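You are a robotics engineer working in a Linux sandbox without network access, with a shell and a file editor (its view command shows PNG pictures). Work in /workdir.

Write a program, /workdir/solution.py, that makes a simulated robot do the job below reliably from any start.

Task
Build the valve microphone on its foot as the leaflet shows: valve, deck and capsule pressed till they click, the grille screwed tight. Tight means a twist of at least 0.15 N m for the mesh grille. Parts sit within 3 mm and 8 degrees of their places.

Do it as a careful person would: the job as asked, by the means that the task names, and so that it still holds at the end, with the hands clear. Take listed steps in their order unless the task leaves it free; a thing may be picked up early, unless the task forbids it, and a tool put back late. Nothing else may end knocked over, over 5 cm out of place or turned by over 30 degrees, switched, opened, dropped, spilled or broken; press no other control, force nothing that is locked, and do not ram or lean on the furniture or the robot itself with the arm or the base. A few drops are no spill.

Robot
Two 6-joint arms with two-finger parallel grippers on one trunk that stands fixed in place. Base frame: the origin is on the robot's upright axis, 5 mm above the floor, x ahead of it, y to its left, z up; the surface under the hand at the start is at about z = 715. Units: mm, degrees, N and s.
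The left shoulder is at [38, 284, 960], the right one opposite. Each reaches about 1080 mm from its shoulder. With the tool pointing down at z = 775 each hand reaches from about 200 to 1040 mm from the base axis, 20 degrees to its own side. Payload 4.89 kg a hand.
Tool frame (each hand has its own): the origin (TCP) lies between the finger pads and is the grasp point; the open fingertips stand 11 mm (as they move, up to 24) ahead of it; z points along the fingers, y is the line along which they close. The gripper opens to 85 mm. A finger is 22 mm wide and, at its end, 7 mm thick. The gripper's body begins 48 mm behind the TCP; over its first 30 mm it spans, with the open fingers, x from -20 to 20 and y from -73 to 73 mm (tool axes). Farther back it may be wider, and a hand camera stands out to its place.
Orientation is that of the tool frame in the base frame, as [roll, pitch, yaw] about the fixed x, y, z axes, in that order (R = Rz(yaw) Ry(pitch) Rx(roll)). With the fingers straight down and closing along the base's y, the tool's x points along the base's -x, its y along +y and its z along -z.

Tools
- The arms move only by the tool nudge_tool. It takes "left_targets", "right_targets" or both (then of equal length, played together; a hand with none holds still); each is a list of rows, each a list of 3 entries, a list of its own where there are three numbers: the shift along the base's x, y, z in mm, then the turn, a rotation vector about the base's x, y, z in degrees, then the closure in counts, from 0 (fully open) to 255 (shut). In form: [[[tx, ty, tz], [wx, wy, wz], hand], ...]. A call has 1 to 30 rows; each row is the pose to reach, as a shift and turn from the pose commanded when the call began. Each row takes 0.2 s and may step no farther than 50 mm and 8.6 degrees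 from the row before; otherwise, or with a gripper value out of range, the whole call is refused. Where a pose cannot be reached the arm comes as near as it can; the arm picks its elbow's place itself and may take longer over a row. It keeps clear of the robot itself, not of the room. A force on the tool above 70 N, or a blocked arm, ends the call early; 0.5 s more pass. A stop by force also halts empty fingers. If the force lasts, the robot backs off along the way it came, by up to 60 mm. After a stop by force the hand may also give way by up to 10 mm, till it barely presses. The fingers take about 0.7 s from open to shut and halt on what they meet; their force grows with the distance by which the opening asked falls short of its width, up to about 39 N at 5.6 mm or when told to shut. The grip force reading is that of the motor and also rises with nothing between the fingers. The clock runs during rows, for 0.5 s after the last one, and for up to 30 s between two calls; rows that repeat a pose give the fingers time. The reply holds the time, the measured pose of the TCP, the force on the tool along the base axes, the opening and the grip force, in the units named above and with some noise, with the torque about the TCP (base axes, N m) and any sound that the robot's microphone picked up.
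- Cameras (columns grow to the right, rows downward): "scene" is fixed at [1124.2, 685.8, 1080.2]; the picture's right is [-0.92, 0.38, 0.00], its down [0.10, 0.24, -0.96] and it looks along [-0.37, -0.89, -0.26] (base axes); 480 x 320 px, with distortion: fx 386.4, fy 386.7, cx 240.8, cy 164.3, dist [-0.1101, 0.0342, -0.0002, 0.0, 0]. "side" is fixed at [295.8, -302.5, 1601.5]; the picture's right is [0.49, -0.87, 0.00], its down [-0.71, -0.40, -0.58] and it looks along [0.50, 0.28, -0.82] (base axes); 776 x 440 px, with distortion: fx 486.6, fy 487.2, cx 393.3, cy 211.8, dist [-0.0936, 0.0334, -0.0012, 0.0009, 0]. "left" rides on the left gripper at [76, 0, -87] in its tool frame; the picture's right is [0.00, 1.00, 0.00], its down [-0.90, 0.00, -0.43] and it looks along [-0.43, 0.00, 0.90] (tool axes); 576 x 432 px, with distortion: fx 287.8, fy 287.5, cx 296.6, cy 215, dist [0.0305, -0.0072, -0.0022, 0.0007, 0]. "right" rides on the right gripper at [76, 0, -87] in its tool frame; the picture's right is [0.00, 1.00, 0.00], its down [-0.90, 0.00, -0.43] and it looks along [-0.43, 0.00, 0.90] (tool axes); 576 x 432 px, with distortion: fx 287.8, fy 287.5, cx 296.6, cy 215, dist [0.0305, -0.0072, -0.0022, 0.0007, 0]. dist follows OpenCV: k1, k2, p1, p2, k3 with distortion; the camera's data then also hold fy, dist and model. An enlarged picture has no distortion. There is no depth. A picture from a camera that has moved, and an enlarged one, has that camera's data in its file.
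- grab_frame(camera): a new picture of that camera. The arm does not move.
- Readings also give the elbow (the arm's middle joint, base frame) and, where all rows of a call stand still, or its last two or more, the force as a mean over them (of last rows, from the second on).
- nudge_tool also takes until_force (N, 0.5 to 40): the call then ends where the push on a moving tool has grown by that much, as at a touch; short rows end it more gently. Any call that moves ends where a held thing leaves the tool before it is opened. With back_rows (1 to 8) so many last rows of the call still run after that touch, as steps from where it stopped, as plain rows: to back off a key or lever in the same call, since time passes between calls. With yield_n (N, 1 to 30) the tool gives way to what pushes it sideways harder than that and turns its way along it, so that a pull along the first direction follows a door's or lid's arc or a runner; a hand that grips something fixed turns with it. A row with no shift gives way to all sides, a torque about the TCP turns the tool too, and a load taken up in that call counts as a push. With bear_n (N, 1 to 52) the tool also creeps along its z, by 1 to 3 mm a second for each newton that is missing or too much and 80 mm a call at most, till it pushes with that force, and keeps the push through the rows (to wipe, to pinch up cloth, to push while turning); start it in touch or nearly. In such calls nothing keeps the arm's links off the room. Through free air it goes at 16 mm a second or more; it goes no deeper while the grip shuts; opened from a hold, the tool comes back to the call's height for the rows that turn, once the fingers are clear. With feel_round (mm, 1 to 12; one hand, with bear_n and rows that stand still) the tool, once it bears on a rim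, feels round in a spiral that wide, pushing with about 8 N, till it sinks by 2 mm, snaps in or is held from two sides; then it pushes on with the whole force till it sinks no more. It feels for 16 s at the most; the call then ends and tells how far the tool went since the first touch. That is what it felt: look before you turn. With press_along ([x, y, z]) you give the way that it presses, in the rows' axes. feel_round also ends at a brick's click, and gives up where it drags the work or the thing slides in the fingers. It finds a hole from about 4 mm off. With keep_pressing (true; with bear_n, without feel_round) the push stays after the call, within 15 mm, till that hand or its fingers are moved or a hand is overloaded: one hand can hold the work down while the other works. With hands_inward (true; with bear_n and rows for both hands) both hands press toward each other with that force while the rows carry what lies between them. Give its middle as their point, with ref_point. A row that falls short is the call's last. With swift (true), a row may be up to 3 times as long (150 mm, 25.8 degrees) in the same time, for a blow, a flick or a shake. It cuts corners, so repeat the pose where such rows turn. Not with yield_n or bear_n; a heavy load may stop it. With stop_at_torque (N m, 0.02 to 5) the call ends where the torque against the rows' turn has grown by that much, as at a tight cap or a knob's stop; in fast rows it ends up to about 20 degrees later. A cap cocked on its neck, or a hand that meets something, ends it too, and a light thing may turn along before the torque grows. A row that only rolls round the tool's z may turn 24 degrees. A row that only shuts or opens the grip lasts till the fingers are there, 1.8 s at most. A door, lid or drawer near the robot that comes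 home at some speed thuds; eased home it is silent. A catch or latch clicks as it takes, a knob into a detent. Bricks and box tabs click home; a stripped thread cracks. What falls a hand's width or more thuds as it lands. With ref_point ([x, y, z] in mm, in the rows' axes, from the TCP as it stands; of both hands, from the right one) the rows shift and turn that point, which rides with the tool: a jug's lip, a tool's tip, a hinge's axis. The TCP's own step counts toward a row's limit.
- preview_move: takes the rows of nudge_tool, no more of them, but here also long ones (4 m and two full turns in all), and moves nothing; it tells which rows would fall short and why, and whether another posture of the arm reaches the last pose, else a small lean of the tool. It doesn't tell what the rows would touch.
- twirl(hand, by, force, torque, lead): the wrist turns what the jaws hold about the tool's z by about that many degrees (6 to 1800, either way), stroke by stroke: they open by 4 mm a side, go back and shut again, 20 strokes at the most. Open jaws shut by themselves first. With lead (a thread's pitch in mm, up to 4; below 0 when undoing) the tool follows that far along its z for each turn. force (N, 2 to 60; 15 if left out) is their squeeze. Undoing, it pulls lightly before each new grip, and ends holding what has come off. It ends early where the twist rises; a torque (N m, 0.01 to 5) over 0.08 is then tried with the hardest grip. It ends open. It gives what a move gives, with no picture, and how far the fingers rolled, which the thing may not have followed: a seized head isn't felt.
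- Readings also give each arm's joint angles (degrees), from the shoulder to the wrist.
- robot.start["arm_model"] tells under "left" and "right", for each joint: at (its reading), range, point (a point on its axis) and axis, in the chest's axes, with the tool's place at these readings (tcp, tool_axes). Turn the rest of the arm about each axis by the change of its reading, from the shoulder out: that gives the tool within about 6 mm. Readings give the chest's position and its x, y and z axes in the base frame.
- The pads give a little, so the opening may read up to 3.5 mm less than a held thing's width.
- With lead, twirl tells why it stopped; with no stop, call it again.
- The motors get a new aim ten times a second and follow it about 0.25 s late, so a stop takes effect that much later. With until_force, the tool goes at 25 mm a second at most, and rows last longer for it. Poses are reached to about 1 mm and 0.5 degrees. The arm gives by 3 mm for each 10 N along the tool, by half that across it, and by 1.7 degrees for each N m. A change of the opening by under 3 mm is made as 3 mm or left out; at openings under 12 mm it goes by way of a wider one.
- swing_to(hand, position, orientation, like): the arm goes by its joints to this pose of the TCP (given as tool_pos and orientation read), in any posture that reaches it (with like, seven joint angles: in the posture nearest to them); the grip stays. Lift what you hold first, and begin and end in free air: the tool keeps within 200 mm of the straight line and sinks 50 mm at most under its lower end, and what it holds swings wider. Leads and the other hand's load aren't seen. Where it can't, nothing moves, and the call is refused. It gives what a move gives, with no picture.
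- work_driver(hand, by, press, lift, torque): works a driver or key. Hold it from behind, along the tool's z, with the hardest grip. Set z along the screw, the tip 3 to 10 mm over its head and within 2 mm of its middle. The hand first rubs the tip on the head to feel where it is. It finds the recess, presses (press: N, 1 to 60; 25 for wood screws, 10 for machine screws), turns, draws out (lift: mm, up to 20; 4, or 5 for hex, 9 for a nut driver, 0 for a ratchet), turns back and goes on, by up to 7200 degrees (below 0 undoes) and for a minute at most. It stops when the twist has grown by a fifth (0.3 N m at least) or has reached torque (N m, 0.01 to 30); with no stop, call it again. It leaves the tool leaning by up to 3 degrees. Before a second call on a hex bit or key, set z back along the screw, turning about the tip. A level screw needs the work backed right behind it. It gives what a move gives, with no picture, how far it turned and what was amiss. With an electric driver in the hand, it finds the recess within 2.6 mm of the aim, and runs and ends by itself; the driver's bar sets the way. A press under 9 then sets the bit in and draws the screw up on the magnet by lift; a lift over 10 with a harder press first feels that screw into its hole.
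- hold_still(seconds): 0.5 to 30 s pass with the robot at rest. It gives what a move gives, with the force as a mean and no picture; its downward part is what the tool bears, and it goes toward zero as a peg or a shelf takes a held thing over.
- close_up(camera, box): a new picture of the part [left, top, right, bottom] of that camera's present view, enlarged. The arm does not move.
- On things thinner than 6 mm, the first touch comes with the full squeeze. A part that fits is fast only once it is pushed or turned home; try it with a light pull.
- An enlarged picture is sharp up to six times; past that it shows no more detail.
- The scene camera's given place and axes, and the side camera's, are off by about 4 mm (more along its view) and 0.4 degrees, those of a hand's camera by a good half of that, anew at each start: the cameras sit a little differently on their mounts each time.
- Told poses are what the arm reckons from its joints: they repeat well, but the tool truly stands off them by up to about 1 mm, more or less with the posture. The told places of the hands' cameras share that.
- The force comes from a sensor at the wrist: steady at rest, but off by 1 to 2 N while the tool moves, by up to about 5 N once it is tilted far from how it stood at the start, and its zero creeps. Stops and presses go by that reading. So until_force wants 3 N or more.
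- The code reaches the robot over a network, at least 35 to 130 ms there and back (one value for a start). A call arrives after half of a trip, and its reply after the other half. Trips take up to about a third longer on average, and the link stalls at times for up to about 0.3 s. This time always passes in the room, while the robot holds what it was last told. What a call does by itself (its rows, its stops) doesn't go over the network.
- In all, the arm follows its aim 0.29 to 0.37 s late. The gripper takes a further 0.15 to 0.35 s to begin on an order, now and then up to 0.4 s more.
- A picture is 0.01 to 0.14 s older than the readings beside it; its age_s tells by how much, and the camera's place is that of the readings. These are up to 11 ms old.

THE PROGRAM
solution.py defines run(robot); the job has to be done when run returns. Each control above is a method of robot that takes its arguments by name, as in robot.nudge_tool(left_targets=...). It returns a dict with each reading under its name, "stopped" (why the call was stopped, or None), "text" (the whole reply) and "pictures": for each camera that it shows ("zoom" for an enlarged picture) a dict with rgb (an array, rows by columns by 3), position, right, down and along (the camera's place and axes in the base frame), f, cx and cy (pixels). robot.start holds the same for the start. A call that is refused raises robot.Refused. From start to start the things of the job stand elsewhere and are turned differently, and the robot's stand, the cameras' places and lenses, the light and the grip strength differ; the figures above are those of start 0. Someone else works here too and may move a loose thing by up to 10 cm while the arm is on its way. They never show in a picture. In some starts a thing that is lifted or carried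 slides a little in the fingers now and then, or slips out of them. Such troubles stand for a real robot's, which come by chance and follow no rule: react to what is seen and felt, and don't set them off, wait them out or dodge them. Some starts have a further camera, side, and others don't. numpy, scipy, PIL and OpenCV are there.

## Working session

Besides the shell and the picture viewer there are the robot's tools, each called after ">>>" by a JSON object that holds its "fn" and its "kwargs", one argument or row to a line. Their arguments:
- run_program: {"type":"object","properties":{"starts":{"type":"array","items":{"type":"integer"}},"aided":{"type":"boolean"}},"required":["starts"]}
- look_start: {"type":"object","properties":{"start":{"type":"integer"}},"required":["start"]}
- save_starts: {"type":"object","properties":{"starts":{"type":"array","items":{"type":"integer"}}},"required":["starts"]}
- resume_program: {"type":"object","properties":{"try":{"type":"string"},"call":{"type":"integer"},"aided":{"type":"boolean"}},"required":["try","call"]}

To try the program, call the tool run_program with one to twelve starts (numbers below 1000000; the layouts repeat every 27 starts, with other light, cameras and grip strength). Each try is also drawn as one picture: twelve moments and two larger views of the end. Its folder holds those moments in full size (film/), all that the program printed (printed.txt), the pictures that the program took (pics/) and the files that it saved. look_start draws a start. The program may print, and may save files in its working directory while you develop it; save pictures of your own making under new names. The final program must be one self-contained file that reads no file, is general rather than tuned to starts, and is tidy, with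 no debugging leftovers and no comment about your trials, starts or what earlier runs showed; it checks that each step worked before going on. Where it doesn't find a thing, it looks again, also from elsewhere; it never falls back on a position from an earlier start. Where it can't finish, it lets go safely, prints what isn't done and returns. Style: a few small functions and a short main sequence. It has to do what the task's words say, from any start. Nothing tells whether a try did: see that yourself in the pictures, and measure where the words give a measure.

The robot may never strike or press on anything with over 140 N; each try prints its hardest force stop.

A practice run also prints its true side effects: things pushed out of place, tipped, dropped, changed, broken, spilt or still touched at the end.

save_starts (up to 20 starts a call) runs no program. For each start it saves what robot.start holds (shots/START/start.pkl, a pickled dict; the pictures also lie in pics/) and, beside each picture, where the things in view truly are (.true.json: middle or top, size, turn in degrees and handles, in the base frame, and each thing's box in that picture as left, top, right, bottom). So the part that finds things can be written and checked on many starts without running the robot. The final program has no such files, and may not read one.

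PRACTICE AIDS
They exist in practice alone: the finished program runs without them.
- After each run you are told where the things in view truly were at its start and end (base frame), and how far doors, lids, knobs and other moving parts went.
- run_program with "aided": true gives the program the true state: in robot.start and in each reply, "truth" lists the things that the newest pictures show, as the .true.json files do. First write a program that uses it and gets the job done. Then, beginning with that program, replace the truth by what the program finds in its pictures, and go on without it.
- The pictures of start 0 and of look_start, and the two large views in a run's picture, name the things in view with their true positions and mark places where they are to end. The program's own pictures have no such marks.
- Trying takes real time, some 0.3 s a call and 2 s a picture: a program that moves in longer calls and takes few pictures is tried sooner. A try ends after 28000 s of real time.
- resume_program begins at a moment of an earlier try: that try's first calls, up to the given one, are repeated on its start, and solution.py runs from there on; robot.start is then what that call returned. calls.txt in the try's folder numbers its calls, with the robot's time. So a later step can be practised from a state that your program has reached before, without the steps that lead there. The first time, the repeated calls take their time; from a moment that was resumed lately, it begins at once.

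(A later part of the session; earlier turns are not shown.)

```bash
cd /workdir && cat src/p2_shapes.py src/p3_fit.py
```

```text
# ---------------------------------------------------------------- the parts' shapes

# Each part is a few turned bodies at nominal size, upright as it is built in: (x of the body's axis,
# whether it is opaque, profile). A profile lists (radius, height, 1 for a sharp edge).
RODS = (15.2, -15.2)
BODIES = {
    'foot': [(0, True, [(0, 0, 0), (57.9, 0, 1), (57.9, 10.85, 1), (14, 17, 0), (11.5, 17, 0), (11.5, 38, 0),
                        (24, 38, 1), (24, 44.06, 1), (20.18, 44.06, 1), (20.18, 49.33, 1), (12.59, 49.33, 1),
                        (12.59, 56.96, 1), (11.17, 56.96, 1), (11.17, 49.33, 1), (0, 49.33, 0)]),
             *[(x, True, [(0, 49, 0), (2.11, 49, 0), (2.11, 133.02, 1), (1.29, 134.1, 1), (0, 134.1, 0)])
               for x in RODS]],
    'can': [(0, True, [(0, 0, 0), (9.6, 0, 1), (10.54, 1.1, 1), (10.54, 21.5, 1), (9.6, 22.6, 1), (6.91, 22.6, 1),
                       (0, 22.6, 0)])],
    'card': [(0, True, [(0, 0, 0), (19.67, 0, 1), (19.67, 2.82, 1), (11.8, 2.82, 1), (11.8, 13.89, 1),
                        (9.11, 13.89, 1), (9.11, 2.82, 1), (0, 2.82, 0)]),
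             *[(x, False, [(2.65, 2.82, 1)]) for x in RODS]],
    'valve': [(0, True, [(0, 0, 0), (8, 0, 0), (8.93, 1.1, 1), (8.93, 12.1, 1), (5.44, 12.1, 0), (5.44, 35, 0),
                         (7.78, 35, 0), (7.78, 37.45, 1), (0, 37.45, 0)]),
              (0, False, [(0, 13, 0), (8.9, 13, 0), (8.9, 37, 0), (7, 42, 0), (0, 44.8, 0)])],
    'deck': [(0, True, [(0, 0, 0), (19.75, 0, 1), (19.75, 9.73, 1), (19.75, 17.65, 1), (5.18, 17.65, 1),
                        (5.18, 9.73, 1), (0, 9.73, 0)]),
             *[(x, False, [(2.5, 0, 1)]) for x in RODS]],
    'capsule': [(0, True, [(0, 0, 0), (3.9, 0, 1), (4.95, 1.1, 1), (4.95, 7.4, 1), (14.95, 7.4, 1),
                           (14.95, 18.15, 1), (13.97, 19.3, 1), (11.34, 19.3, 1), (0, 19.3, 0)])],
    'ring': [(0, True, [(20.6, 0, 1), (24.2, 0, 1), (24.2, 9.8, 1), (20.6, 9.8, 1), (20.6, 0, 0)])],
    'tube': [(0, True, [(20.6, 0, 1), (24, 0, 1), (24, 83.5, 1), (20.6, 83.5, 1), (20.6, 0, 0)])],
    'grille': [(0, True, [(20, 0, 1), (24.28, 0, 1), (24.28, 10.2, 1), (24.28, 39.7, 1), (21.95, 45.4, 1),
                          (12, 49.6, 0), (0, 50, 0), (0, 42, 0), (20, 42, 0), (20, 0, 0)])],
    'foam': [(0, True, [(24.8, 0, 1), (29.47, 0, 1), (29.47, 35.8, 1), (27, 43.8, 0), (18.9, 49.8, 0), (0, 52, 0),
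                        (0, 44, 0), (24.8, 42, 0), (24.8, 0, 0)])],
    'holder': [(0, True, [(6, 0, 0), (12, 0, 1), (12, 9.5, 1), (6, 9.5, 1), (6, 0, 0)])],
}

# The leaflet's steps: how high above the foot's sole each part sits, and how high it begins to be guided.
SEATS = {'can': (49.3, 57), 'card': (71.9, 134.1), 'valve': (74.7, 85.8), 'deck': (129.1, 134.1),
         'capsule': (139.4, 146.8), 'ring': (44.1, 146.8), 'tube': (53.9, 146.8), 'grille': (139, 147),
         'foam': (146.5, 182)}
CLICKING = ('valve', 'deck', 'capsule')
KEYED = ('card', 'deck')
REVERSIBLE = ('ring', 'tube')


class Lathe:
    """One turned body."""

    def __init__(self, x, opaque, profile, size, raised=0):
        self.x, self.opaque, self.profile = x * size, opaque, np.add(profile, (0, raised, 0)) * (size, size, 1)
        corners = (self.profile[:, :2] + (0, 100)) * 4
        section = cv2.fillPoly(np.zeros((1400, 680), np.uint8), [np.round(corners * 8).astype(np.int32)], 1, shift=3)
        self.field = (cv2.distanceTransform(1 - section, cv2.DIST_L2, 5)
                      - cv2.distanceTransform(section, cv2.DIST_L2, 5) + section) / 4
        self.circles = self.sweep([(r, z, a, 0, 0, 1) for r, z, sharp in self.profile if sharp
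                                   for a in np.linspace(0, 2 * np.pi, int(np.clip(4 * r, 20, 80)), False)])

    def distance(self, points):
        """From the surface, below zero inside; about 100 for all that is far away."""
        row = np.clip(points[..., 2] * 4 + 400.5, 0, 1399).astype(int)
        column = np.minimum(np.hypot(points[..., 0] - self.x, points[..., 1]) * 4 + 0.5, 679).astype(int)
        return self.field[row, column]

    def sweep(self, rows):
        """Points and directions from rows of radius, height, angle and the rates at which these change."""
        r, z, a, dr, dz, around = np.reshape(rows, (-1, 6)).T
        cos, sin = np.cos(a), np.sin(a)
        return np.stack([np.transpose([self.x + r * cos, r * sin, z]),
                         unit(np.transpose([dr * cos - around * sin, dr * sin + around * cos, dz]))], 1)

    def outline(self, eye):
        """Points and directions along the sharp edges, and along the contour as seen from eye."""
        rows = []
        distance, bearing = np.hypot(eye[0] - self.x, eye[1]), np.arctan2(eye[1], eye[0] - self.x)
        for (r, z, _), (dr, dz, _) in zip(self.profile.tolist(), np.diff(self.profile, axis=0).tolist()):
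            if dz > 1.5 and abs(r + dr / dz * (eye[2] - z)) < distance:
                aside, n = np.arccos((r + dr / dz * (eye[2] - z)) / distance), min(int(dz / 1.5) + 1, 30)
                rows += [(r + (k + 0.5) / n * dr, z + (k + 0.5) / n * dz, bearing + a, dr, dz, 0)
                         for a in (aside, -aside) for k in range(n)]
        return np.vstack([self.circles, self.sweep(rows)])


class Part:
    """A thing of the job: its shape, and its pose (under its middle, z along its axis) once that is known."""

    def __init__(self, name, size, pose=None, built=()):
        self.name, self.size, self.pose, self.swell = name, size, pose, 0
        self.built, self.spin_known = built, False
        self.bodies = [Lathe(*body, size) for body in BODIES[name]]
        self.bodies += [Lathe(*body, size, SEATS[other][0]) for other in built for body in BODIES[other]]
        corners = np.vstack([body.profile[:, :2] for body in self.bodies])
        self.radius, self.height = corners.max(0)
        self.reach = np.hypot(self.radius, self.height / 2)
        self.rim = np.array([(r * np.cos(a), r * np.sin(a), z) for r, z in self.bodies[0].profile[:, :2] if r
                             for a in np.arange(16) * np.pi / 8])

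    @property
    def middle(self):
        return self.pose[:3, 3] + self.pose[:3, 2] * self.height / 2

    def distance(self, points):
        local = apply(inv(self.pose), points)
        return np.min([body.distance(local) for body in self.bodies], 0)

    def hides(self, points, eye):
        """Which points the part hides from eye; both are given in its own frame."""
        way = unit(eye - points)
        nearest = dot(UP * self.height / 2 - points, way)
        depth = np.linspace(np.maximum(nearest - self.reach, 0.7), np.maximum(nearest + self.reach, 0.7),
                            int(self.reach) + 10)
        ray = points + depth[..., None] * way
        return np.any([(body.distance(ray) < -0.2).any(0) for body in self.bodies if body.opaque], 0)

    def edges(self, eye, most):
        """At most so many points on the edges that show from eye, all in the part's own frame."""
        edges = np.vstack([body.outline(eye) for body in self.bodies])
        edges = edges[::len(edges) // most + 1]
        return edges[~self.hides(edges[:, 0], eye)]


def pad_edges(side):
    """Edges of a fully open finger's pad that its camera sees, in the tool frame."""
    lines = np.array([[(-10.69, 42.5, 6), (-10.69, 42.5, -22)], [(-6, 42.5, 11), (6, 42.5, 11)],
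                      [(9.7, 44, 9.72), (9.7, 49, 9.72)], [(10.69, 49.42, 6), (10.69, 49.42, -24)],
                      [(10.69, 44.38, 6), (10.69, 44.38, -24)], [(10.69, 44.5, -25.89), (10.69, 49, -25.89)]])
    return np.array([(a + k * (b - a), unit(b - a)) for a, b in lines * (1, side, 1) for k in np.linspace(0, 1, 14)])


@functools.lru_cache(maxsize=None)
def hand_balls(width):
    """The hand at this opening as balls (x, y, z, radius) in the tool frame."""
    half, tip = width / 2, fingertip(width)
    knuckle = 54 + width / 8
    bars = [(7.5, (half + 3.5, tip - 3.5), (half + 3.5, tip - 34), 3.5),
            (5.5, (half + 6, tip - 11), (half + 6, tip - 36), 5.7),
            (8, (half + 10, tip - 42), (half + 10, tip - 42), 7.5),
            (14, (half + 7, tip - 46), (13, -72), 6.5),
            (5, (half + 16, tip - 45), (knuckle, -52), 10.5),
            (5, (knuckle, -52), (knuckle - 5, -78), 11),
            (5, (knuckle - 5, -78), (30, -80), 11),
            (14, (3, -55), (14, -55), 7)]
    balls = [(x, side * y, z, r) for wide, a, b, r in bars for side in (1, -1)
             for x in np.linspace(-wide, wide, int(2 * wide / r / 1.3) + 2)
             for y, z in np.linspace(a, b, int(norm(np.subtract(a, b)) / r / 1.1) + 1)]
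    body = [(0, 0, -80, 26), (0, 0, -103, 40), (0, 0, -130, 44), (45, 0, -118, 12), (60, 0, -110, 12)]
    camera = [(x, y, z, 14) for x, z in ((73, -100), (86, -94)) for y in (-4, 4)]
    return np.array(balls + body + camera)


# ---------------------------------------------------------------- fitting shapes to pictures

class View:
    """An undistorted picture of a hand's camera."""

    def __init__(self, rgb, matrix, tool, eye):
        self.rgb, self.matrix, self.tool, self.eye = rgb, matrix, tool, eye
        self.f, self.centre, self.size = matrix[0, 0], matrix[:2, 2], np.array(rgb.shape[1::-1])

    @property
    def pose(self):
        return self.tool @ self.eye

    def tone(self):
        return cv2.GaussianBlur(np.sqrt(self.rgb.astype('f4') + 8), (0, 0), 1.0)

    def pixels(self, seen):
        return self.centre + self.f * seen[..., :2] / seen[..., 2:]

    def shows(self, pixels, margin=3):
        return ((pixels > margin) & (pixels < self.size - 1 - margin)).all(-1)

    def trace(self, relative, edges):
        """Pixels and normals of the edges of a model with this pose relative to the camera."""
        pixels = self.pixels(apply(relative, edges[:, 0]))
        along = unit(self.pixels(apply(relative, edges[:, 0] + 0.1 * edges[:, 1])) - pixels)
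        return pixels, along[:, ::-1] * (1, -1)

    def grain(self, blur):
        """How strong the edges are and which way they run, as a vector of twice their angle."""
        dx, dy = cv2.Sobel(self.tone, -1, 1, 0) / 8, cv2.Sobel(self.tone, -1, 0, 1) / 8
        xx, yy, xy = dot(dx, dx), dot(dy, dy), dot(dx, dy)
        return cv2.GaussianBlur(np.dstack([xx - yy, 2 * xy]) / (xx + yy + 0.15 ** 2)[..., None], (0, 0), blur)

    def sketch(self):
        """The grain, blurred so that an edge counts from a millimetre or two away."""
        return self.grain(max(1.3, self.f / 400))

    def match(self, pose, edges, moves):
        """How well edges with this pose lie on those of the picture, after each of the moves."""
        relative = inv(self.pose) @ pose
        nu, nv = self.trace(relative, edges)[1].T
        seen = apply(relative, edges[:, 0]).astype('f4') + (moves @ self.pose[:3, :3]).astype('f4')[:, None]
        pixels = np.float32(self.f) / np.maximum(seen[..., 2:], 1) * seen[..., :2] + self.centre.astype('f4')
        grain = cv2.remap(self.sketch, pixels, None, cv2.INTER_NEAREST)
        return grain.reshape(len(moves), -1) @ np.c_[nu * nu - nv * nv, 2 * nu * nv].astype('f4').ravel()

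    def best_shift(self, pixels, normals, reach):
        """The shift of at most reach pixels that lays a traced outline best on the picture's edges."""
        reach, shown = int(reach), self.shows(pixels)
        (u, v), (nu, nv) = np.round(pixels[shown]).astype(int).T, normals[shown].T
        stencil = np.zeros((*self.rgb.shape[:2], 2), 'f4')
        np.add.at(stencil, (v, u), np.c_[nu * nu - nv * nv, 2 * nu * nv])
        grain = cv2.copyMakeBorder(self.grain(2), reach, reach, reach, reach, cv2.BORDER_CONSTANT)
        return np.array(cv2.minMaxLoc(cv2.matchTemplate(grain, stencil, cv2.TM_CCORR))[3]) - reach

    def snap(self, pixels, normals, reach):
        """For each point, the distance along its normal to the likeliest edge, and that edge's strength."""
        t = np.arange(-int(2.5 * reach) - 3, int(2.5 * reach) + 4.0)
        lines = pixels[:, None] + normals[:, None] * t[:, None]
        tone = sum(cv2.remap(self.tone, (lines + k * normals[:, None, ::-1] * (1, -1)).astype('f4'), None,
                             cv2.INTER_LINEAR, borderMode=cv2.BORDER_REPLICATE) for k in (-1.5, 0, 1.5))
        slope = norm(tone[:, 2:] - tone[:, :-2], axis=2) / 6
        before, peak, after, t = slope[:, :-2], slope[:, 1:-1], slope[:, 2:], t[2:-2]
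        strength = (peak >= before) * (peak > after) * peak ** 2 / (peak ** 2 + 0.25 ** 2)
        best = np.arange(len(pixels)), (strength * np.exp(-0.5 * (t / reach) ** 2)).argmax(1)
        exact = 0.5 * (before - after)[best] / np.minimum((before - 2 * peak + after)[best], -1e-6)
        return t[best[1]] + np.clip(exact, -1, 1), strength[best] * self.shows(pixels)


def solve(errors, x, weights, spread, tolerance):
    """A few robust Gauss-Newton steps that make errors(x) small; spread is what x may plausibly be."""
    for _ in range(3):
        error = errors(x)
        slopes = np.array([(errors(x + d) - error) / 1e-3 for d in np.eye(len(x)) * 1e-3])
        weighted = slopes * weights / (1 + (error / tolerance) ** 2)
        x = x - np.linalg.solve(weighted @ slopes.T + np.diag(spread ** -2.0), weighted @ error + x / spread ** 2)
    return x


def align(sights, place, spread, slack=0, reaches=(0.8, 0.5, 0.3, 0.2)):
    """Find the parameters x that lay the models' edges on those of the pictures.

    sights lists (view, edges) and place(x) each model's pose relative to that camera. The models may
    be up to slack mm off at first. Gives x, and for each sight the share of its edges that are found.
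    """
    spread = np.array(spread, float)
    x = np.zeros(len(spread))
    for reach in ([slack] if slack else []) + list(reaches):
        marks, weights, found = [], [], []
        for (view, edges), relative in zip(sights, place(x)):
            pixels, normals = view.trace(relative, edges)
            per_mm = view.f / np.median(apply(relative, edges[:, 0])[:, 2])
            if reach is slack:
                offset, strength = normals @ view.best_shift(pixels, normals, slack * per_mm), view.shows(pixels)
            else:
                offset, strength = view.snap(pixels, normals, max(reach * per_mm, 1.3))
            marks.append((pixels + normals * offset[:, None], normals))
            weights.append(strength * min(1, 100 / len(edges)) * (0.1 if reach is slack else 3))
            found.append((strength * (abs(offset) < max(0.25 * per_mm, 1.2))).sum() / max(view.shows(pixels).sum(), 1))

        def errors(x):
            return np.concatenate([dot(view.pixels(apply(relative, edges[:, 0])) - mark, normals) for
                                   (view, edges), relative, (mark, normals) in zip(sights, place(x), marks)])
        x = solve(errors, x, np.concatenate(weights), spread, 50 if reach is slack else 0.6 + 2 * reach)
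    return x, np.array(found)


def grown(percent):
    return np.diag([1 + percent / 100] * 3 + [1])


def behind(eye, points, centres, radii):
    """Which points the balls hide from eye."""
    along = unit(points - eye) @ (centres - eye).T
    nearest = np.clip(along, 0, norm(points - eye, axis=1)[:, None])
    return (dot(centres - eye, centres - eye) - 2 * nearest * along + nearest ** 2 < radii ** 2).any(1)


def visible_edges(part, view, hiders=(), width=None, most=999):
    """The part's edges that neither the hiders nor the view's own fingers, at this opening, hide."""
    eye = view.pose[:3, 3]
    edges = part.edges(apply(inv(part.pose), eye[None])[0], most)
    points = apply(part.pose, edges[:, 0])
    shown = view.shows(view.pixels(apply(inv(view.pose), points)), -20)
    for other in hiders:
        if other.name != part.name and behind(eye, part.middle[None], other.middle[None], other.reach + part.reach):
            shown &= ~other.hides(apply(inv(other.pose), points), apply(inv(other.pose), eye[None])[0])
    if width is not None:
        balls = hand_balls(round(width))[:-9]
        shown &= ~behind(eye, points, apply(view.tool, balls[:, :3]), balls[:, 3])
    return edges[shown]


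def locate(part, views, spread, axes=np.eye(3), hiders=(), width=None, **search):
    """Correct the part's pose from the views; spread tells how far it may shift along and turn about the axes.

    Gives the share of its edges that the pictures bear out.
    """
    pivot, start = frame(part.middle, axes), part.pose
    sights = [(view, visible_edges(part, view, hiders, width)) for view in views]
    sights = [sight for sight in sights if len(sight[1]) > 10]
    if not sights:
        return 0
    cameras, rest = np.array([inv(view.pose) @ pivot for view, _ in sights]), inv(pivot) @ start
    x, found = align(sights, lambda x: cameras @ (step(x) @ grown(part.swell + x[6]) @ rest), spread, **search)
    part.pose, part.swell = pivot @ step(x) @ rest, part.swell + x[6]
    return found.mean()


def calibrate_by_pads(arm):
    """Find how the hand's camera truly sits, from the open fingers' pads."""
    arm.open_to(85)
    arm.pad_sights = [(arm.look(apply(arm.pose, np.array([[0, 46 * side, -8]]))[0], 27), pad_edges(side))
                      for side in (1, -1)]
    x, found = align(arm.pad_sights, lambda x: [inv(arm.told_eye @ step(x))] * 2, [2, 2, 2, 0.25, 0.25, 0.25], 7)
    arm.eye = arm.told_eye @ step(x)
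    return found.mean()


def calibrate_on_foot(arm, foot, views):
    """Fit the camera's mount, the foot's pose and the parts' size to views from several sides."""
    sights = [(view, visible_edges(foot, view, width=85)) for view in views] + arm.pad_sights
    tools = np.array([inv(view.tool) @ foot.pose for view in views])

    def place(x):
        eye = inv(arm.eye @ step(x[:6]))
        return [*(eye @ tools @ step(x[6:12]) @ grown(x[12])), eye, eye]
    x, found = align(sights, place, [1, 1, 1, 0.3, 0.3, 0.3, 3, 3, 3, 0.1, 0.1, 3, 2], reaches=(1.5, 1, 0.6, 0.4, 0.3, 0.3))
    arm.eye = arm.eye @ step(x[:6])
    for view in views:
        view.eye = arm.eye
    return Part('foot', foot.size * (1 + x[12] / 100), foot.pose @ step(x[6:12])), found.mean()
```

```bash
cd /workdir && cat src/p4_stereo.py src/p5_plan.py src/p6_find.py
```

```text
# ---------------------------------------------------------------- depth from three pictures

def texture(view):
    """The picture's fine detail, evened out in contrast."""
    grey = view.tone.mean(2)
    detail = grey - cv2.GaussianBlur(grey, (0, 0), 3)
    return detail / np.sqrt(cv2.GaussianBlur(detail ** 2, (0, 0), 3) + 0.03 ** 2)


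def stereo(views):
    """The depth at every second pixel of the first view, where the two others bear it out; else 0."""
    first, nearness = views[0], np.arange(0, 1 / 170, 5e-5)
    own, *others = (texture(view) for view in views)

    def mean(picture):
        return cv2.blur(picture, (11, 11))[::2, ::2]

    def likeness(view, other, near):
        relative = inv(view.pose) @ first.pose
        warp = view.matrix @ (relative[:3, :3] + near * np.outer(relative[:3, 3], UP)) @ inv(first.matrix)
        moved = cv2.warpPerspective(other, warp, first.size.tolist(), flags=cv2.INTER_LINEAR | cv2.WARP_INVERSE_MAP)
        return mean(moved * own) / np.sqrt(mean(moved ** 2) + 0.02)
    scores = np.array([np.minimum(*(likeness(view, other, near) for view, other in zip(views[1:], others)))
                       for near in nearness]) / np.sqrt(mean(own ** 2) + 0.02)
    best = np.clip(scores.argmax(0), 1, len(nearness) - 2)
    before, peak, after = (np.take_along_axis(scores, best[None] + k, 0)[0] for k in (-1, 0, 1))
    rival = np.where(abs(np.arange(len(nearness))[:, None, None] - best) > 4, scores, 0).max(0)
    sure = (peak > 0.6) & (peak > rival + 0.15) & (best > 8) & (peak >= before) & (peak >= after)
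    sure = cv2.filterSpeckles((best * sure).astype(np.int16), 0, 30, 1)[0] > 0
    exact = best + np.clip(0.5 * (before - after) / np.minimum(before - 2 * peak + after, -1e-6), -0.5, 0.5)
    return sure / (nearness[1] * exact)


class Scan:
    """The points in the room that three nearby views show, without those on the arms."""

    def __init__(self, views, arms):
        self.view, self.depth = views[0], stereo(views)
        v, u = np.nonzero(self.depth)
        rays = np.c_[2 * u, 2 * v, np.ones(len(u))] @ inv(self.view.matrix).T
        points, eye = apply(self.view.pose, rays * self.depth[v, u, None]), self.view.pose[:3, 3]
        centres, radii = (np.concatenate(both) for both in zip(*(robot_balls(a.side, a.joints, 85) for a in arms)))
        large = (norm(centres - eye, axis=1) > 200) & (radii > 10)
        free = ~behind(eye, apply(self.view.pose, rays * 2000), centres[large], radii[large] + 25)
        self.depth[v, u] *= free
        self.points = points[free & ((points > (220, -1000, 600)) & (points < (1350, 1000, 1500))).all(1)]

    def votes(self, points):
        """1 for points that this scan saw too, -1 for those that it looked through."""
        seen = apply(inv(self.view.pose), points)
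        pixels = self.view.pixels(seen)
        shown = self.view.shows(pixels) & (seen[:, 2] > 0)
        u, v = (pixels * shown[:, None] / 2).astype(int).T
        depth, tolerance = self.depth[v, u] * shown, 10 + 0.03 * seen[:, 2]
        return (depth > 0) * (1 * (abs(depth - seen[:, 2]) < tolerance) - (depth > seen[:, 2] + 2 * tolerance))


def cloud(scans):
    points = np.vstack([scan.points for scan in scans])
    return points[sum(scan.votes(points) for scan in scans) > 0]


def table_height(points):
    near = points[(points[:, 0] < 950) & (abs(points[:, 2] - 720) < 50), 2]
    counts, levels = np.histogram(near, np.arange(670, 771))
    counts = ndimage.gaussian_filter1d(counts * 1.0, 1.5)
    peaks = (counts == ndimage.maximum_filter1d(counts, 7)) & (counts > 0.4 * counts.max())
    return levels[peaks.argmax()] + 0.5


class Clutter:
    """All that stands on the bench, as solid columns. One whose top was not seen is taken to go on upward."""
    CELL, CORNER, SHAPE = 10, np.array([200, -1000, 680]), (116, 201, 83)

    def __init__(self, points, table, scans):
        counts = np.zeros(self.SHAPE, 'f4')
        np.add.at(counts, self.cells(points[points[:, 2] > table + 28]), 1)
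        solid = (counts > 0) & (ndimage.uniform_filter(counts, 3) * 27 > 11.5)
        groups = ndimage.label(ndimage.maximum_filter(solid, (3, 3, 9)))[0]
        levels = self.CORNER[2] + self.CELL * np.arange(self.SHAPE[2])
        tops = (levels * (solid & np.isin(groups, groups[..., levels < table + 100]))).max(-1)
        high = np.argwhere(tops > table + 110)
        feet = np.c_[self.CORNER[:2] + self.CELL * high, tops[tuple(high.T)]]
        above = (feet[:, None] + UP * np.arange(20, 200, 10)[:, None]).reshape(-1, 3)
        seen_through = sum(scan.votes(above) < 0 for scan in scans).reshape(-1, 18).sum(1) > 2
        tops[tuple(high[~seen_through].T)] = levels[-1]
        self.towers = self.CORNER[:2] + self.CELL * np.argwhere(tops > table + 300)
        self.solid = levels <= tops[..., None]
        self.field = ndimage.distance_transform_edt(~self.solid, self.CELL).astype('f4')

    def cells(self, points):
        cells = np.clip(((points - self.CORNER) / self.CELL + 0.5).astype(int), 0, np.array(self.SHAPE) - 1)
        return tuple(np.moveaxis(cells, -1, 0))

    def distance(self, points):
        return self.field[self.cells(points)] + np.maximum(self.CORNER[0] - points[..., 0], 0)


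# ---------------------------------------------------------------- keeping clear

ARM_RADII = (62, 58, 56, 46, 46, 46, 45)
BOARD_THICKNESS = 12


def robot_balls(side, joints, width, load=None):
    """Centres and radii of the balls that make up an arm, with the points of a load in its tool frame."""
    poses, points = chain(side, joints)
    hand = hand_balls(round(width))
    if load is not None:
        hand = np.vstack([hand, np.c_[load, np.zeros(len(load))]])
    centres, radii = [apply(poses, hand[:, :3])], [hand[:, 3]]
    for k, n in enumerate((2, 10, 4, 11, 4, 3, 4)):
        share = np.linspace(0, 1, n)[:, None]
        centres.append(points[..., k, None, :] * (1 - share) + points[..., k + 1, None, :] * share)
        radii.append(np.full(n, ARM_RADII[k]))
    return np.concatenate(centres, -2), np.concatenate(radii)


class World:
    """What is known of the bench: its height, the board, the parts and whatever else stands there."""

    def __init__(self, arms):
        self.arms, self.parts, self.scans = arms, {}, []
        self.table, self.board, self.clutter, self.margin = 850, None, None, 0
        self.builder = self.size = self.ground = None

    @property
    def foot(self):
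        return self.parts['foot']

    def partner(self, arm):
        return self.arms[arm is self.arms[0]]

    def others(self, part):
        return [other for other in self.parts.values() if other.name != part.name]

    def beyond_board(self, points):
        pose, half = self.board
        return norm(np.maximum(abs(apply(inv(pose), points)[..., :2]) - half, 0), axis=-1)

    def level(self, points):
        """The height of the table or the board under the points."""
        return self.table + BOARD_THICKNESS * (self.beyond_board(points) == 0)

    def floor(self, points):
        """Distance from the table top and the board."""
        height = points[..., 2] - self.table
        if self.board is None:
            return height
        beyond, above = self.beyond_board(points), height - BOARD_THICKNESS
        return np.minimum(height, np.where(above > 0, np.hypot(beyond, above), np.where(beyond > 0, beyond, above)))

    def clearance(self, arm, joints, width=None, ignore=()):
        """The least distance from the arm and its load, at these joint angles, to anything else.

        With a width it is the room for close work with that opening: the load is left out, and
        distances count the more, the better the thing's place is known.
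        """
        reachable, close = ~np.isnan(joints).any(-1), width is not None
        load = apply(arm.held, arm.part.rim) if arm.part and not close else None
        centres, radii = robot_balls(arm.side, joints[reachable], width if close else arm.width, load)
        exact, rough = (np.where(radii < 4, 5, 2), 0.4) if close else (np.ones(len(radii)), 1)
        gaps = (self.floor(centres) - radii) * exact
        if self.clutter:
            gaps = np.minimum(gaps, (self.clutter.distance(centres) - radii - self.margin) * rough - 3 * close)
        for part in self.parts.values():
            if part.name not in ignore:
                near = np.nonzero(norm(centres - part.middle, axis=-1) < part.reach + radii + 30)
                gap = (part.distance(centres[near]) - radii[near[1]]) * (exact[near[1]] if part.name == 'foot' else 1)
                gaps[near] = np.minimum(gaps[near], gap)
        for other in self.arms:
            if other is not arm and other.name not in ignore:
                large = radii > 20
                theirs, sizes = robot_balls(other.side, other.joints, 85)
                gap = norm(centres[:, large, None] - theirs[sizes > 10], axis=-1) - sizes[sizes > 10] - 50
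                gaps[:, large] = np.minimum(gaps[:, large], gap.min(-1) - radii[large])
        result = np.full(reachable.shape, -99.0)
        result[reachable] = gaps.min(-1)
        return result


def joint_line(start, goal):
    return np.linspace(start, goal, int(abs(goal - start) @ (1, 1, 0.7, 0.4, 0.4, 0.2) / 2) + 2)


def route(world, arm, goal):
    """Joint angles along a clear way to the goal pose."""
    start, end = arm.joints, joints_for(arm.side, goal, leeway=4)
    if np.isnan(end).any():
        raise NoWay('a pose is out of reach')
    margins = world.clearance(arm, np.array([start, end])) - 1

    def clear(way):
        travelled = np.linspace(0, len(way) * 4, len(way))
        wanted = np.minimum(20, np.minimum(margins[0] + travelled / 3, margins[1] + travelled[::-1] / 3))
        return (world.clearance(arm, way) > wanted).all()
    random = np.random.default_rng(0)
    for k in range(200):
        rise = min(40 * k, 200)
        detours = [shift(*random.normal(size=3) * (k > 5) * min(3 * k, 120)) @ shift(z=rise) @ pose
                   for pose in (arm.pose, goal)]
        corners = [start, *(q for q in joints_for(arm.side, np.array(detours)) if k and not np.isnan(q).any()), end]
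        way = np.vstack([joint_line(a, b) for a, b in zip(corners, corners[1:])])
        if clear(way):
            return way
    raise NoWay('no clear way for the %s arm' % arm.name)


def travel(world, arm, goal):
    """Take the tool to the goal through free air; if it meets something, go back and allow more room."""
    way = route(world, arm, goal)
    fine = chain(arm.side, np.vstack([np.linspace(a, b, 4)[1:] for a, b in zip(way, way[1:])]))[0]
    rows = [arm.pose]
    for pose, following in zip(fine, fine[1:]):
        move, rotation = difference(rows[-1], following)
        if norm(move) > 42 or norm(rotation) > 8:
            rows.append(pose)
    reply = arm.follow(rows[1:] + [goal, goal])
    if re.search('blocked|force', reply['stopped'] or ''):
        reached = np.argmin([norm(np.concatenate(difference(row, arm.pose))) for row in rows])
        arm.follow(rows[max(reached - 1, 0)::-1])
        world.margin += 10
    unhindered(reply)


def visit(world, arm, poses):
    """Go to each of the poses to which there is a way."""
    for pose in poses:
        with contextlib.suppress(NoWay):
            travel(world, arm, pose)
            yield pose


def viewpoints(world, arm, point, distances, count, pitches=(-12, 0, 12), leans=(0, 12, 24, 36), room=35):
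    """Tool poses from which the hand's camera sees the point, from sides that differ as much as they can."""
    sideways = unit(np.cross(point - arm_base(arm.side), UP))
    axes = (np.array([turn(*sideways * lean) for lean in leans])[:, None, None]
            @ np.array([turn(z=yaw) for yaw in range(-135, 136, 15)])[:, None]
            @ np.array([turn(y=-pitch) @ DOWN for pitch in pitches])).reshape(-1, 4, 4)
    sight = arm.eye[:3, :3] @ unit(np.array([0, -0.2, 1]))
    poses = np.vstack([shift(*point) @ axes @ shift(*-arm.eye[:3, 3] - d * sight) for d in distances])
    ways = poses[:, :3, :3] @ sight
    usable = (ways[:, 2] < -0.8) | (min(pitches) > 45)
    usable[usable] = world.clearance(arm, joints_for(arm.side, poses[usable])) > room
    poses, ways, chosen = poses[usable], ways[usable], []
    marks = np.c_[ways, 0.25 * poses[:, :3, 0]]
    gaps = 1 - norm(ways - ways.sum(0) / max(len(ways), 1), axis=1)
    for _ in range(min(count, len(poses))):
        distance = norm(marks - marks[gaps.argmax()], axis=1)
        chosen.append(poses[gaps.argmax()])
        gaps = distance if len(chosen) == 1 else np.minimum(gaps, distance)
    return chosen


# ---------------------------------------------------------------- finding things

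UPRIGHT = [turn()]
LEANING = [turn(z=bearing) @ turn(y=tilt) for tilt in (15, 30, 162) for bearing in range(0, 360, 45)]
TOPPLED = [turn(y=180)] + [turn(z=bearing) @ turn(y=90) for bearing in range(0, 360, 24)]

# Hue, how far it may be off, and the least and the most saturation.
COLOURS = {'can': (18, 18, 0.4, 1), 'card': (120, 45, 0.2, 1), 'capsule': (220, 25, 0.4, 1), 'deck': (42, 17, 0.25, 1),
           'ring': (0, 16, 0.45, 1), 'foam': (22, 18, 0.55, 1), 'tube': (35, 25, 0.1, 0.6), 'grille': (25, 35, 0, 0.7),
           'valve': (0, 180, 0, 0.4), 'holder': (0, 180, 0, 0.4)}


def grid(half, spacing):
    """Level shifts in a square."""
    steps = np.arange(-half, half + 1e-6, spacing)
    return np.stack(np.meshgrid(steps, steps, [0]), -1).reshape(-1, 3)


def placed(part, pose):
    part = copy.copy(part)
    part.pose = pose
    return part


def slide(part, views, moves=np.zeros((1, 3)), hiders=()):
    """The part after the move with which it matches the views best.

    Its score tells how well its edges match on average, its evidence how many of them match.
    """
    total, count = np.zeros(len(moves)), 0
    for view in views:
        if view.shows(view.pixels(apply(inv(view.pose), part.middle[None])))[0]:
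            edges = visible_edges(part, view, hiders, most=170 if len(moves) > 20 else 999)
            if len(edges) > 10:
                total, count = total + view.match(part.pose, edges, moves), count + len(edges)
    part = placed(part, shift(*moves[total.argmax()]) @ part.pose)
    part.score, part.evidence = total.max() / (count + 80), total.max() - 0.25 * count
    return part


def best(parts, count):
    return sorted(parts, key=lambda part: -part.score)[:count]


def spun(part, views, hiders=()):
    """A part with two rods or holes, turned about its axis to match the views."""
    return best([slide(placed(part, part.pose @ turn(z=angle)), views, grid(1.5, 1.5), hiders)
                 for angle in range(0, 180, 6)], 1)[0]


def likely_feet(views, places):
    """Fits of the foot, of any size, near these places, the likeliest first."""
    moves, feet = np.vstack([grid(40, 3.2) + UP * z for z in (-5, 3)]), []
    for foot in best([slide(placed(foot, frame(place)), views, moves)
                      for foot in [Part('foot', size) for size in (0.94, 1, 1.06)] for place in places], 8):
        foot = spun(foot, views)
        locate(foot, views, [5, 5, 8, 0.1, 0.1, 8, 4], width=85, reaches=(4, 3, 2, 1.4, 1, 0.7))
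        pose = foot.pose @ shift(z=-foot.swell * foot.height / 200)
        feet.append(slide(Part('foot', foot.size * (1 + foot.swell / 100), pose), views))
    return best(feet, 8)


def find_board(foot, views):
    """The pose of the middle of the board under the foot, and half its length and width."""
    distances = np.arange(70, 330)
    rim = np.array([((x, y, 0), (0, 1, 0)) for x in (-6, 0) for y in range(-80, 81, 5)], float)
    lines = np.array([sum(view.match(pose @ shift(150), rim, np.outer(distances - 150, pose[:3, 0])) for view in views)
                      for pose in (foot.pose @ turn(z=angle) for angle in range(360))]).reshape(4, 90, -1)
    angle = lines.max(2).sum(0).argmax()
    ahead, back = distances[lines[:, angle].argmax(1)].reshape(2, 2)
    half = (ahead + back) / 2
    return foot.pose @ turn(z=angle) @ shift(*(ahead - back) / 2) @ turn(z=90 * half.argmax()), np.sort(half)[::-1]


def hue_share(part, views):
    """How much of the part's surface shows the colour that it should have."""
    hue, tolerance, least, most = COLOURS[part.name]
    samples = []
    for view in views:
        pixels = view.pixels(apply(inv(view.pose) @ part.pose, part.rim * (0.9, 0.9, 0.96) + UP * 0.02 * part.height))
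        u, v = pixels[view.shows(pixels)].astype(int).T
        samples += list(view.rgb[v, u])
    h, s, _ = cv2.cvtColor(np.float32([samples + [(0, 0, 0)]]) / 255, cv2.COLOR_RGB2HSV)[0].T
    return np.mean((abs((h - hue + 180) % 360 - 180) <= tolerance) & (s >= least) & (s <= most))


def guesses(world, part, views, places, postures, moves):
    """For each place and posture, the best match of the part as it would rest on the bench nearby."""
    others = world.others(part)
    for place in places:
        spots = place + moves
        spots[:, 2] = world.level(spots)
        for other in others:
            spots = spots[norm((spots - other.middle)[:, :2], axis=1) > other.radius + 5]
        for posture in postures if len(spots) else ():
            pose = frame(axes=world.board[0][:3, :3]) @ posture @ shift(z=-part.height / 2)
            pose = shift(*place[:2], world.table - apply(pose, part.rim)[:, 2].min()) @ pose
            yield slide(placed(part, pose), views, spots - (*place[:2], world.table), others if len(places) < 5 else ())


def likeliest(world, part, views, places, postures):
    """Seek the part in these postures round the places, then in all postures where it seems to be."""
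    rough = best(guesses(world, part, views, places, postures, grid(49, 2.8)), 3)
    near = [guess.middle for guess in rough if guess.score > 0.8 * rough[0].score] or places[:1]
    postures = UPRIGHT + LEANING + TOPPLED + [turn(z=12) @ posture for posture in TOPPLED[1:]]
    fits = best(guesses(world, part, views, near, postures, grid(16, 2)), 8)
    for fit in fits:
        locate(fit, views, [4, 4, 3, 8, 8, 0.01, 0.3], fit.pose[:3, :3], world.others(part), reaches=(2, 1.3, 0.8, 0.5))
    fits = [slide(fit, views, hiders=world.others(part)) for fit in fits]
    for fit in fits:
        fit.score += 0.3 * min(hue_share(fit, views), 0.4)
    return max(fits, key=lambda fit: (fit.score > best(fits, 1)[0].score - 0.04, fit.evidence))


def recognise(world, names, views, places):
    """Seek these parts round the places, and enter those that are found."""
    for postures, enough in ((UPRIGHT, 0.55), (UPRIGHT + LEANING[8:16:2] + TOPPLED, 0.45)):
        def seek(name):
            return likeliest(world, Part(name, world.size), views, places, postures)
        fits = [seek(name) for name in names if name not in world.parts]
        while fits and best(fits, 1)[0].score > enough:
            fit, *fits = best(fits, len(fits))
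            if any(norm((fit.middle - other.middle)[:2]) < other.radius for other in world.others(fit)):
                fits.append(seek(fit.name))
            else:
                world.parts[fit.name] = fit
```

```bash
cd /workdir && cat src/p7_survey.py src/p8_grasp.py
```

```text
# ---------------------------------------------------------------- the survey

def scan(world, arm, spread=50):
    """Measure what the hand's camera sees, by two small moves toward the other arm and upward."""
    start, views = arm.pose, [arm.look()]
    across = start[:3, 1] * np.sign(start[:3, 1] @ (-0.5, -arm.side, 0))
    for move in (across, across / 2 - 0.9 * (start @ arm.eye)[:3, 1]):
        arm.go(shift(*move * spread) @ start)
        views.append(arm.look())
    world.scans.append(Scan(views, world.arms))
    arm.go(start)


def redraw(world):
    """Map what the scans show besides the known parts."""
    for seen, part in itertools.product(world.scans, world.parts.values()):
        seen.points = seen.points[part.distance(seen.points) > 30]
    points = cloud(world.scans)
    if world.board is None:
        world.table = table_height(points)
    world.clutter = Clutter(points, world.table, world.scans)


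def map_bench(world):
    """Look round with the wrists alone; then let the arm with more room look at what towers over the bench."""
    for arm in world.arms:
        home = arm.joints
        looks = [(*home[:3], home[1] + home[2] + raised, 90 + inward, -rolled)
                 for raised, inward, rolled in ((0, 0, 0), (22, 10, 20), (45, 42, 35))]
        for _ in visit(world, arm, chain(arm.side, np.array(looks))[0]):
            scan(world, arm)
        travel(world, arm, chain(arm.side, home)[0])
    redraw(world)
    towers = world.clutter.towers
    if len(towers):
        gaps = np.array([norm(towers - chain(arm.side, arm.joints)[1][4, :2], axis=1) for arm in world.arms])
        arm, tower = world.arms[gaps.min(1).argmax()], towers[gaps.min(0).argmin()]
        for _ in visit(world, arm, viewpoints(world, arm, np.r_[tower, 1200], (480, 560, 640), 2, (70, 85), (0,), 90)):
            scan(world, arm, 65)
        redraw(world)


def park(world, arm, away_from):
    """Draw the arm back to where it has room and is out of the way."""
    poses = np.array([frame((x, arm.side * y, z)) @ DOWN for x in (280, 340, 400, 480) for y in range(50, 451, 50)
                      for z in (1100, 1200)])
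    merit = (4 * np.minimum(world.clearance(arm, joints_for(arm.side, poses)), 150)
             + norm(poses[:, :3, 3] - away_from, axis=1) - 0.2 * norm(poses[:, :3, 3] - arm.pose[:3, 3], axis=1))
    if norm(np.concatenate(difference(arm.pose, poses[merit.argmax()]))) > 5:
        travel(world, arm, poses[merit.argmax()])


def views_of(world, arm, point, radius, distances, count, room=35):
    """Enlarged pictures of what lies round a point, from several sides."""
    return [arm.look(point, radius) for _ in visit(world, arm, viewpoints(world, arm, point, distances, count, room=room))]


def find_foot(world):
    """Find the foot, choose the arm that builds on it, and measure the foot and that arm's camera together."""
    views = [seen.view for seen in world.scans if seen.view.pose[2, 2] < -0.5]
    places = grid(480, 80) + (780, 0, world.table + 14)
    for foot in likely_feet(views, places[abs(places[:, 0] - 780) < 250]):
        for arm in world.arms:
            park(world, arm, foot.middle)
        arm = max(world.arms, key=lambda arm: len(viewpoints(world, arm, foot.middle, [290], 999)) + 20 * arm.side)
        views = views_of(world, arm, foot.middle, 100, [290], 4)
        if len(views) > 2 and locate(foot, views, [5, 5, 5, 0.01, 0.01, 3, 0.01], width=85, slack=15, reaches=(2, 1)):
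            foot = spun(foot, views)
            eye = arm.eye
            for _ in range(2):
                foot, support = calibrate_on_foot(arm, foot, views)
            if support > 0.6:
                world.parts['foot'], world.builder, world.size = foot, arm, foot.size
                return
            arm.eye = eye
    raise Trouble('the foot was not found')


def find_parts(world, wanted):
    """Find the loose parts anew: look over the board and, while the wanted ones are missing, farther round."""
    foot, views = world.foot, []
    names = [name for name in BODIES if name not in ('foot', *foot.built)]
    middle = world.board[0] if world.board else foot.pose
    rounds = [(world.builder, [(-140, 0), (150, 0)], 3, 200),
              (world.builder, [(-260, -150), (-260, 150), (280, 150), (280, -150)], 2, 400),
              (world.partner(world.builder), [(-200, 0), (200, 0)], 3, 400)]
    for arm, spots, count, margin in rounds:
        park(world, world.partner(arm), foot.middle)
        for spot in spots:
            poses = viewpoints(world, arm, (middle @ shift(*spot))[:3, 3], [400], count)
            views += [arm.look_closely() for _ in visit(world, arm, poses)]
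        if world.board is None:
            world.board, world.table = find_board(foot, views), foot.pose[2, 3] - BOARD_THICKNESS
        world.parts, places = {'foot': foot}, foot.pose[:3, 3] + grid(600, 100)
        recognise(world, names, views, places[world.beyond_board(places) < margin])
        if all(name in world.parts for name in wanted):
            break
    redraw(world)


def survey(world):
    for arm in world.arms:
        calibrate_by_pads(arm)
    map_bench(world)
    find_foot(world)
    find_parts(world, SEATS)
    pose, half = world.board
    known = [*apply(pose, grid(1, 2) * (*half, 0)), *(part.middle for part in world.parts.values())]
    world.ground = cv2.convexHull(np.float32(known)[:, :2].copy())


# ---------------------------------------------------------------- choosing grasps

# For each part: the radius that the pads hold, how near they may come to the end that lies away
# from the hand, and whether that end is the part's top.
HOLDS = {'can': [(10.54, 9.5, False), (10.54, 14.8, False), (10.54, 6, True)],
         'card': [(11.8, 4.2, False), (19.67, 7, True)],
         'valve': [(8.93, 18, False), (8.93, 18, True)],
         'deck': [(19.75, 2.5, False), (19.75, 2.5, True)],
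         'capsule': [(14.95, 8.6, False), (14.95, 2, True)],
         'ring': [(24.2, 1.4, False), (24.2, 1.4, True)],
         'tube': [(24, 50, False), (24, 50, True)],
         'grille': [(24.28, 14, False), (24.28, 22, True)],
         'foam': [(29.47, 18, False), (29.47, 24, True)]}

# How the pads may lie on a part: the tool's tilt against the part's axis, where that axis crosses the
# pads (off their middle, and in from their end), and how little such a grip is liked.
TILTS = [(0, 0, 3.5, 0)] + [(sign * tilt, sign * aside, depth, cost) for sign in (1, -1) for tilt, aside, depth, cost in (
    (15, 3.75, 3.5, 3), (30, 7.5, 3.5, 6), (42, 7.5, 3.5, 9), (45, 0, 3.5, 13), (60, 0, 3.5, 20), (90, 0, 7, 30))]
BEARINGS = np.array([turn(z=angle) for angle in range(0, 360, 15)])
NEVER, OPENING, STANDOFF = 1000, 11, 50

Grip = collections.namedtuple('Grip', 'pose width cost')


def pads_at(low, width, tilt, aside, depth):
    """The tool's pose in a part's frame, with the pads' lowest point at height low."""
    height = low + 3.5 + (7.5 - abs(aside)) * abs(np.sin(np.radians(tilt)))
    return shift(z=height) @ DOWN @ turn(y=-tilt) @ shift(-aside, 0, depth - fingertip(width))


def end_for_end(part):
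    return shift(z=part.height) @ turn(y=180)


def grips(part):
    """The ways to hold the part, each at bearing zero, the best first."""
    options = [Grip((end_for_end(part) if top else turn()) @ pads_at(low * part.size, 2 * radius * part.size, *tilt),
                    2 * radius * part.size, cost + 0.1 * k)
               for k, (radius, low, top) in enumerate(HOLDS[part.name]) for *tilt, cost in TILTS]
    return sorted(options, key=lambda grip: grip.cost)


def awkwardness(world, arm, poses, width, rise, ignore=()):
    """How tight it is to grip or let go at these tool poses, and to carry straight up from there; NEVER if too tight."""
    backs = [poses @ shift(z=-back) for back in (0, 15, 30, STANDOFF)]
    rises = [shift(z=z) @ poses for z in np.linspace(0, rise, int(rise / 25) + 2)]
    joints = joints_for(arm.side, np.array(backs + rises))
    joints[:, np.isnan(joints).any((0, 2))] = np.nan
    room = np.minimum(world.clearance(arm, joints[:4], width + OPENING * (width > 0), ignore).min(0),
                      world.clearance(arm, joints[4:], width, ignore).min(0))
    spare = np.nan_to_num(np.minimum(joints - JOINT_RANGE[0], JOINT_RANGE[1] - joints).min((0, 2)))
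    return np.where(room > 1.5, 40 / np.clip(room, 1.5, 20) + 20 / (3 + spare), NEVER)


def spins(pose):
    """The pose, turned about the vertical to all bearings."""
    return shift(*pose[:3, 3]) @ BEARINGS @ frame(axes=pose[:3, :3])


def headroom(world, pose):
    """How far a part with this pose has to rise to be free."""
    foot = world.foot
    on_foot = norm((pose - foot.pose)[:2, 3]) < foot.radius
    return max(45, on_foot * (foot.pose[2, 3] + foot.height + 20 - pose[2, 3]))


def plan_grasp(world, arm, part, goals):
    """The best grip with which the arm can take the part to one of these poses, however turned; else None."""
    chosen = Grip(None, 0, NEVER)
    for grip in grips(part):
        if grip.cost + 4 > chosen.cost:
            break
        taking = awkwardness(world, arm, part.pose @ BEARINGS @ grip.pose, grip.width, headroom(world, part.pose),
                             [part.name])
        for goal in goals if taking.min() < NEVER else ():
            giving = awkwardness(world, arm, spins(goal) @ grip.pose, grip.width, headroom(world, goal), [part.name])
            keyed = part.spin_known and norm((goal - world.foot.pose)[:2, 3]) < 5
            costs = grip.cost + taking + (np.minimum(giving, np.roll(giving, 12)) if keyed else giving.min())
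            if costs.min() < chosen.cost:
                chosen = Grip(BEARINGS[costs.argmin()] @ grip.pose, grip.width, costs.min())
    return chosen if chosen.cost < NEVER else None


def seats(world, part):
    """The poses in which the part belongs on the foot, but for a turn about its axis."""
    seat = world.foot.pose @ shift(z=SEATS[part.name][0] * part.size)
    return [seat, seat @ end_for_end(part)] if part.name in REVERSIBLE else [seat]


def free_spots(world, arm, part):
    """A few places on the bench where this arm can put the part down and the building arm has room."""
    spots = world.foot.pose[:3, 3] + grid(400, 20)
    spots = spots[[cv2.pointPolygonTest(world.ground, spot[:2].tolist(), False) > 0 for spot in spots]]
    spots[:, 2] = world.level(spots)
    spots = spots[(world.level(spots[:, None] + grid(1, 2) * (part.reach + 6)) == spots[:, 2:]).all(1)]
    room = np.min([norm((spots - other.middle)[:, :2], axis=1) - other.reach for other in world.others(part)], 0)
    merit = np.minimum(room - part.radius, 90)
    above = np.array([shift(*spot + UP * 60) @ BEARINGS[::6] @ DOWN for spot in spots])
    for worker in {arm, world.builder}:
        joints = joints_for(worker.side, above)
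        merit += np.clip(world.clearance(worker, joints, ignore=[*SIDES, *BODIES]).max(1), -20, 30)
        merit -= 0.1 * np.maximum(norm(spots - arm_base(worker.side), axis=1) - 750, 0)
    chosen = []
    for spot in spots[np.argsort(-merit)]:
        if all(norm(spot - other) > 70 for other in chosen):
            chosen.append(spot)
    return chosen[:3]


def stands(world, arm, part, tilts):
    """Poses at free spots in which the part rests with its axis tilted by so much."""
    poses = [turn(y=tilt) @ shift(z=-part.height / 2) for tilt in tilts]
    return [shift(*spot - UP * apply(pose, part.rim)[:, 2].min()) @ pose
            for spot in free_spots(world, arm, part) for pose in poses]
```

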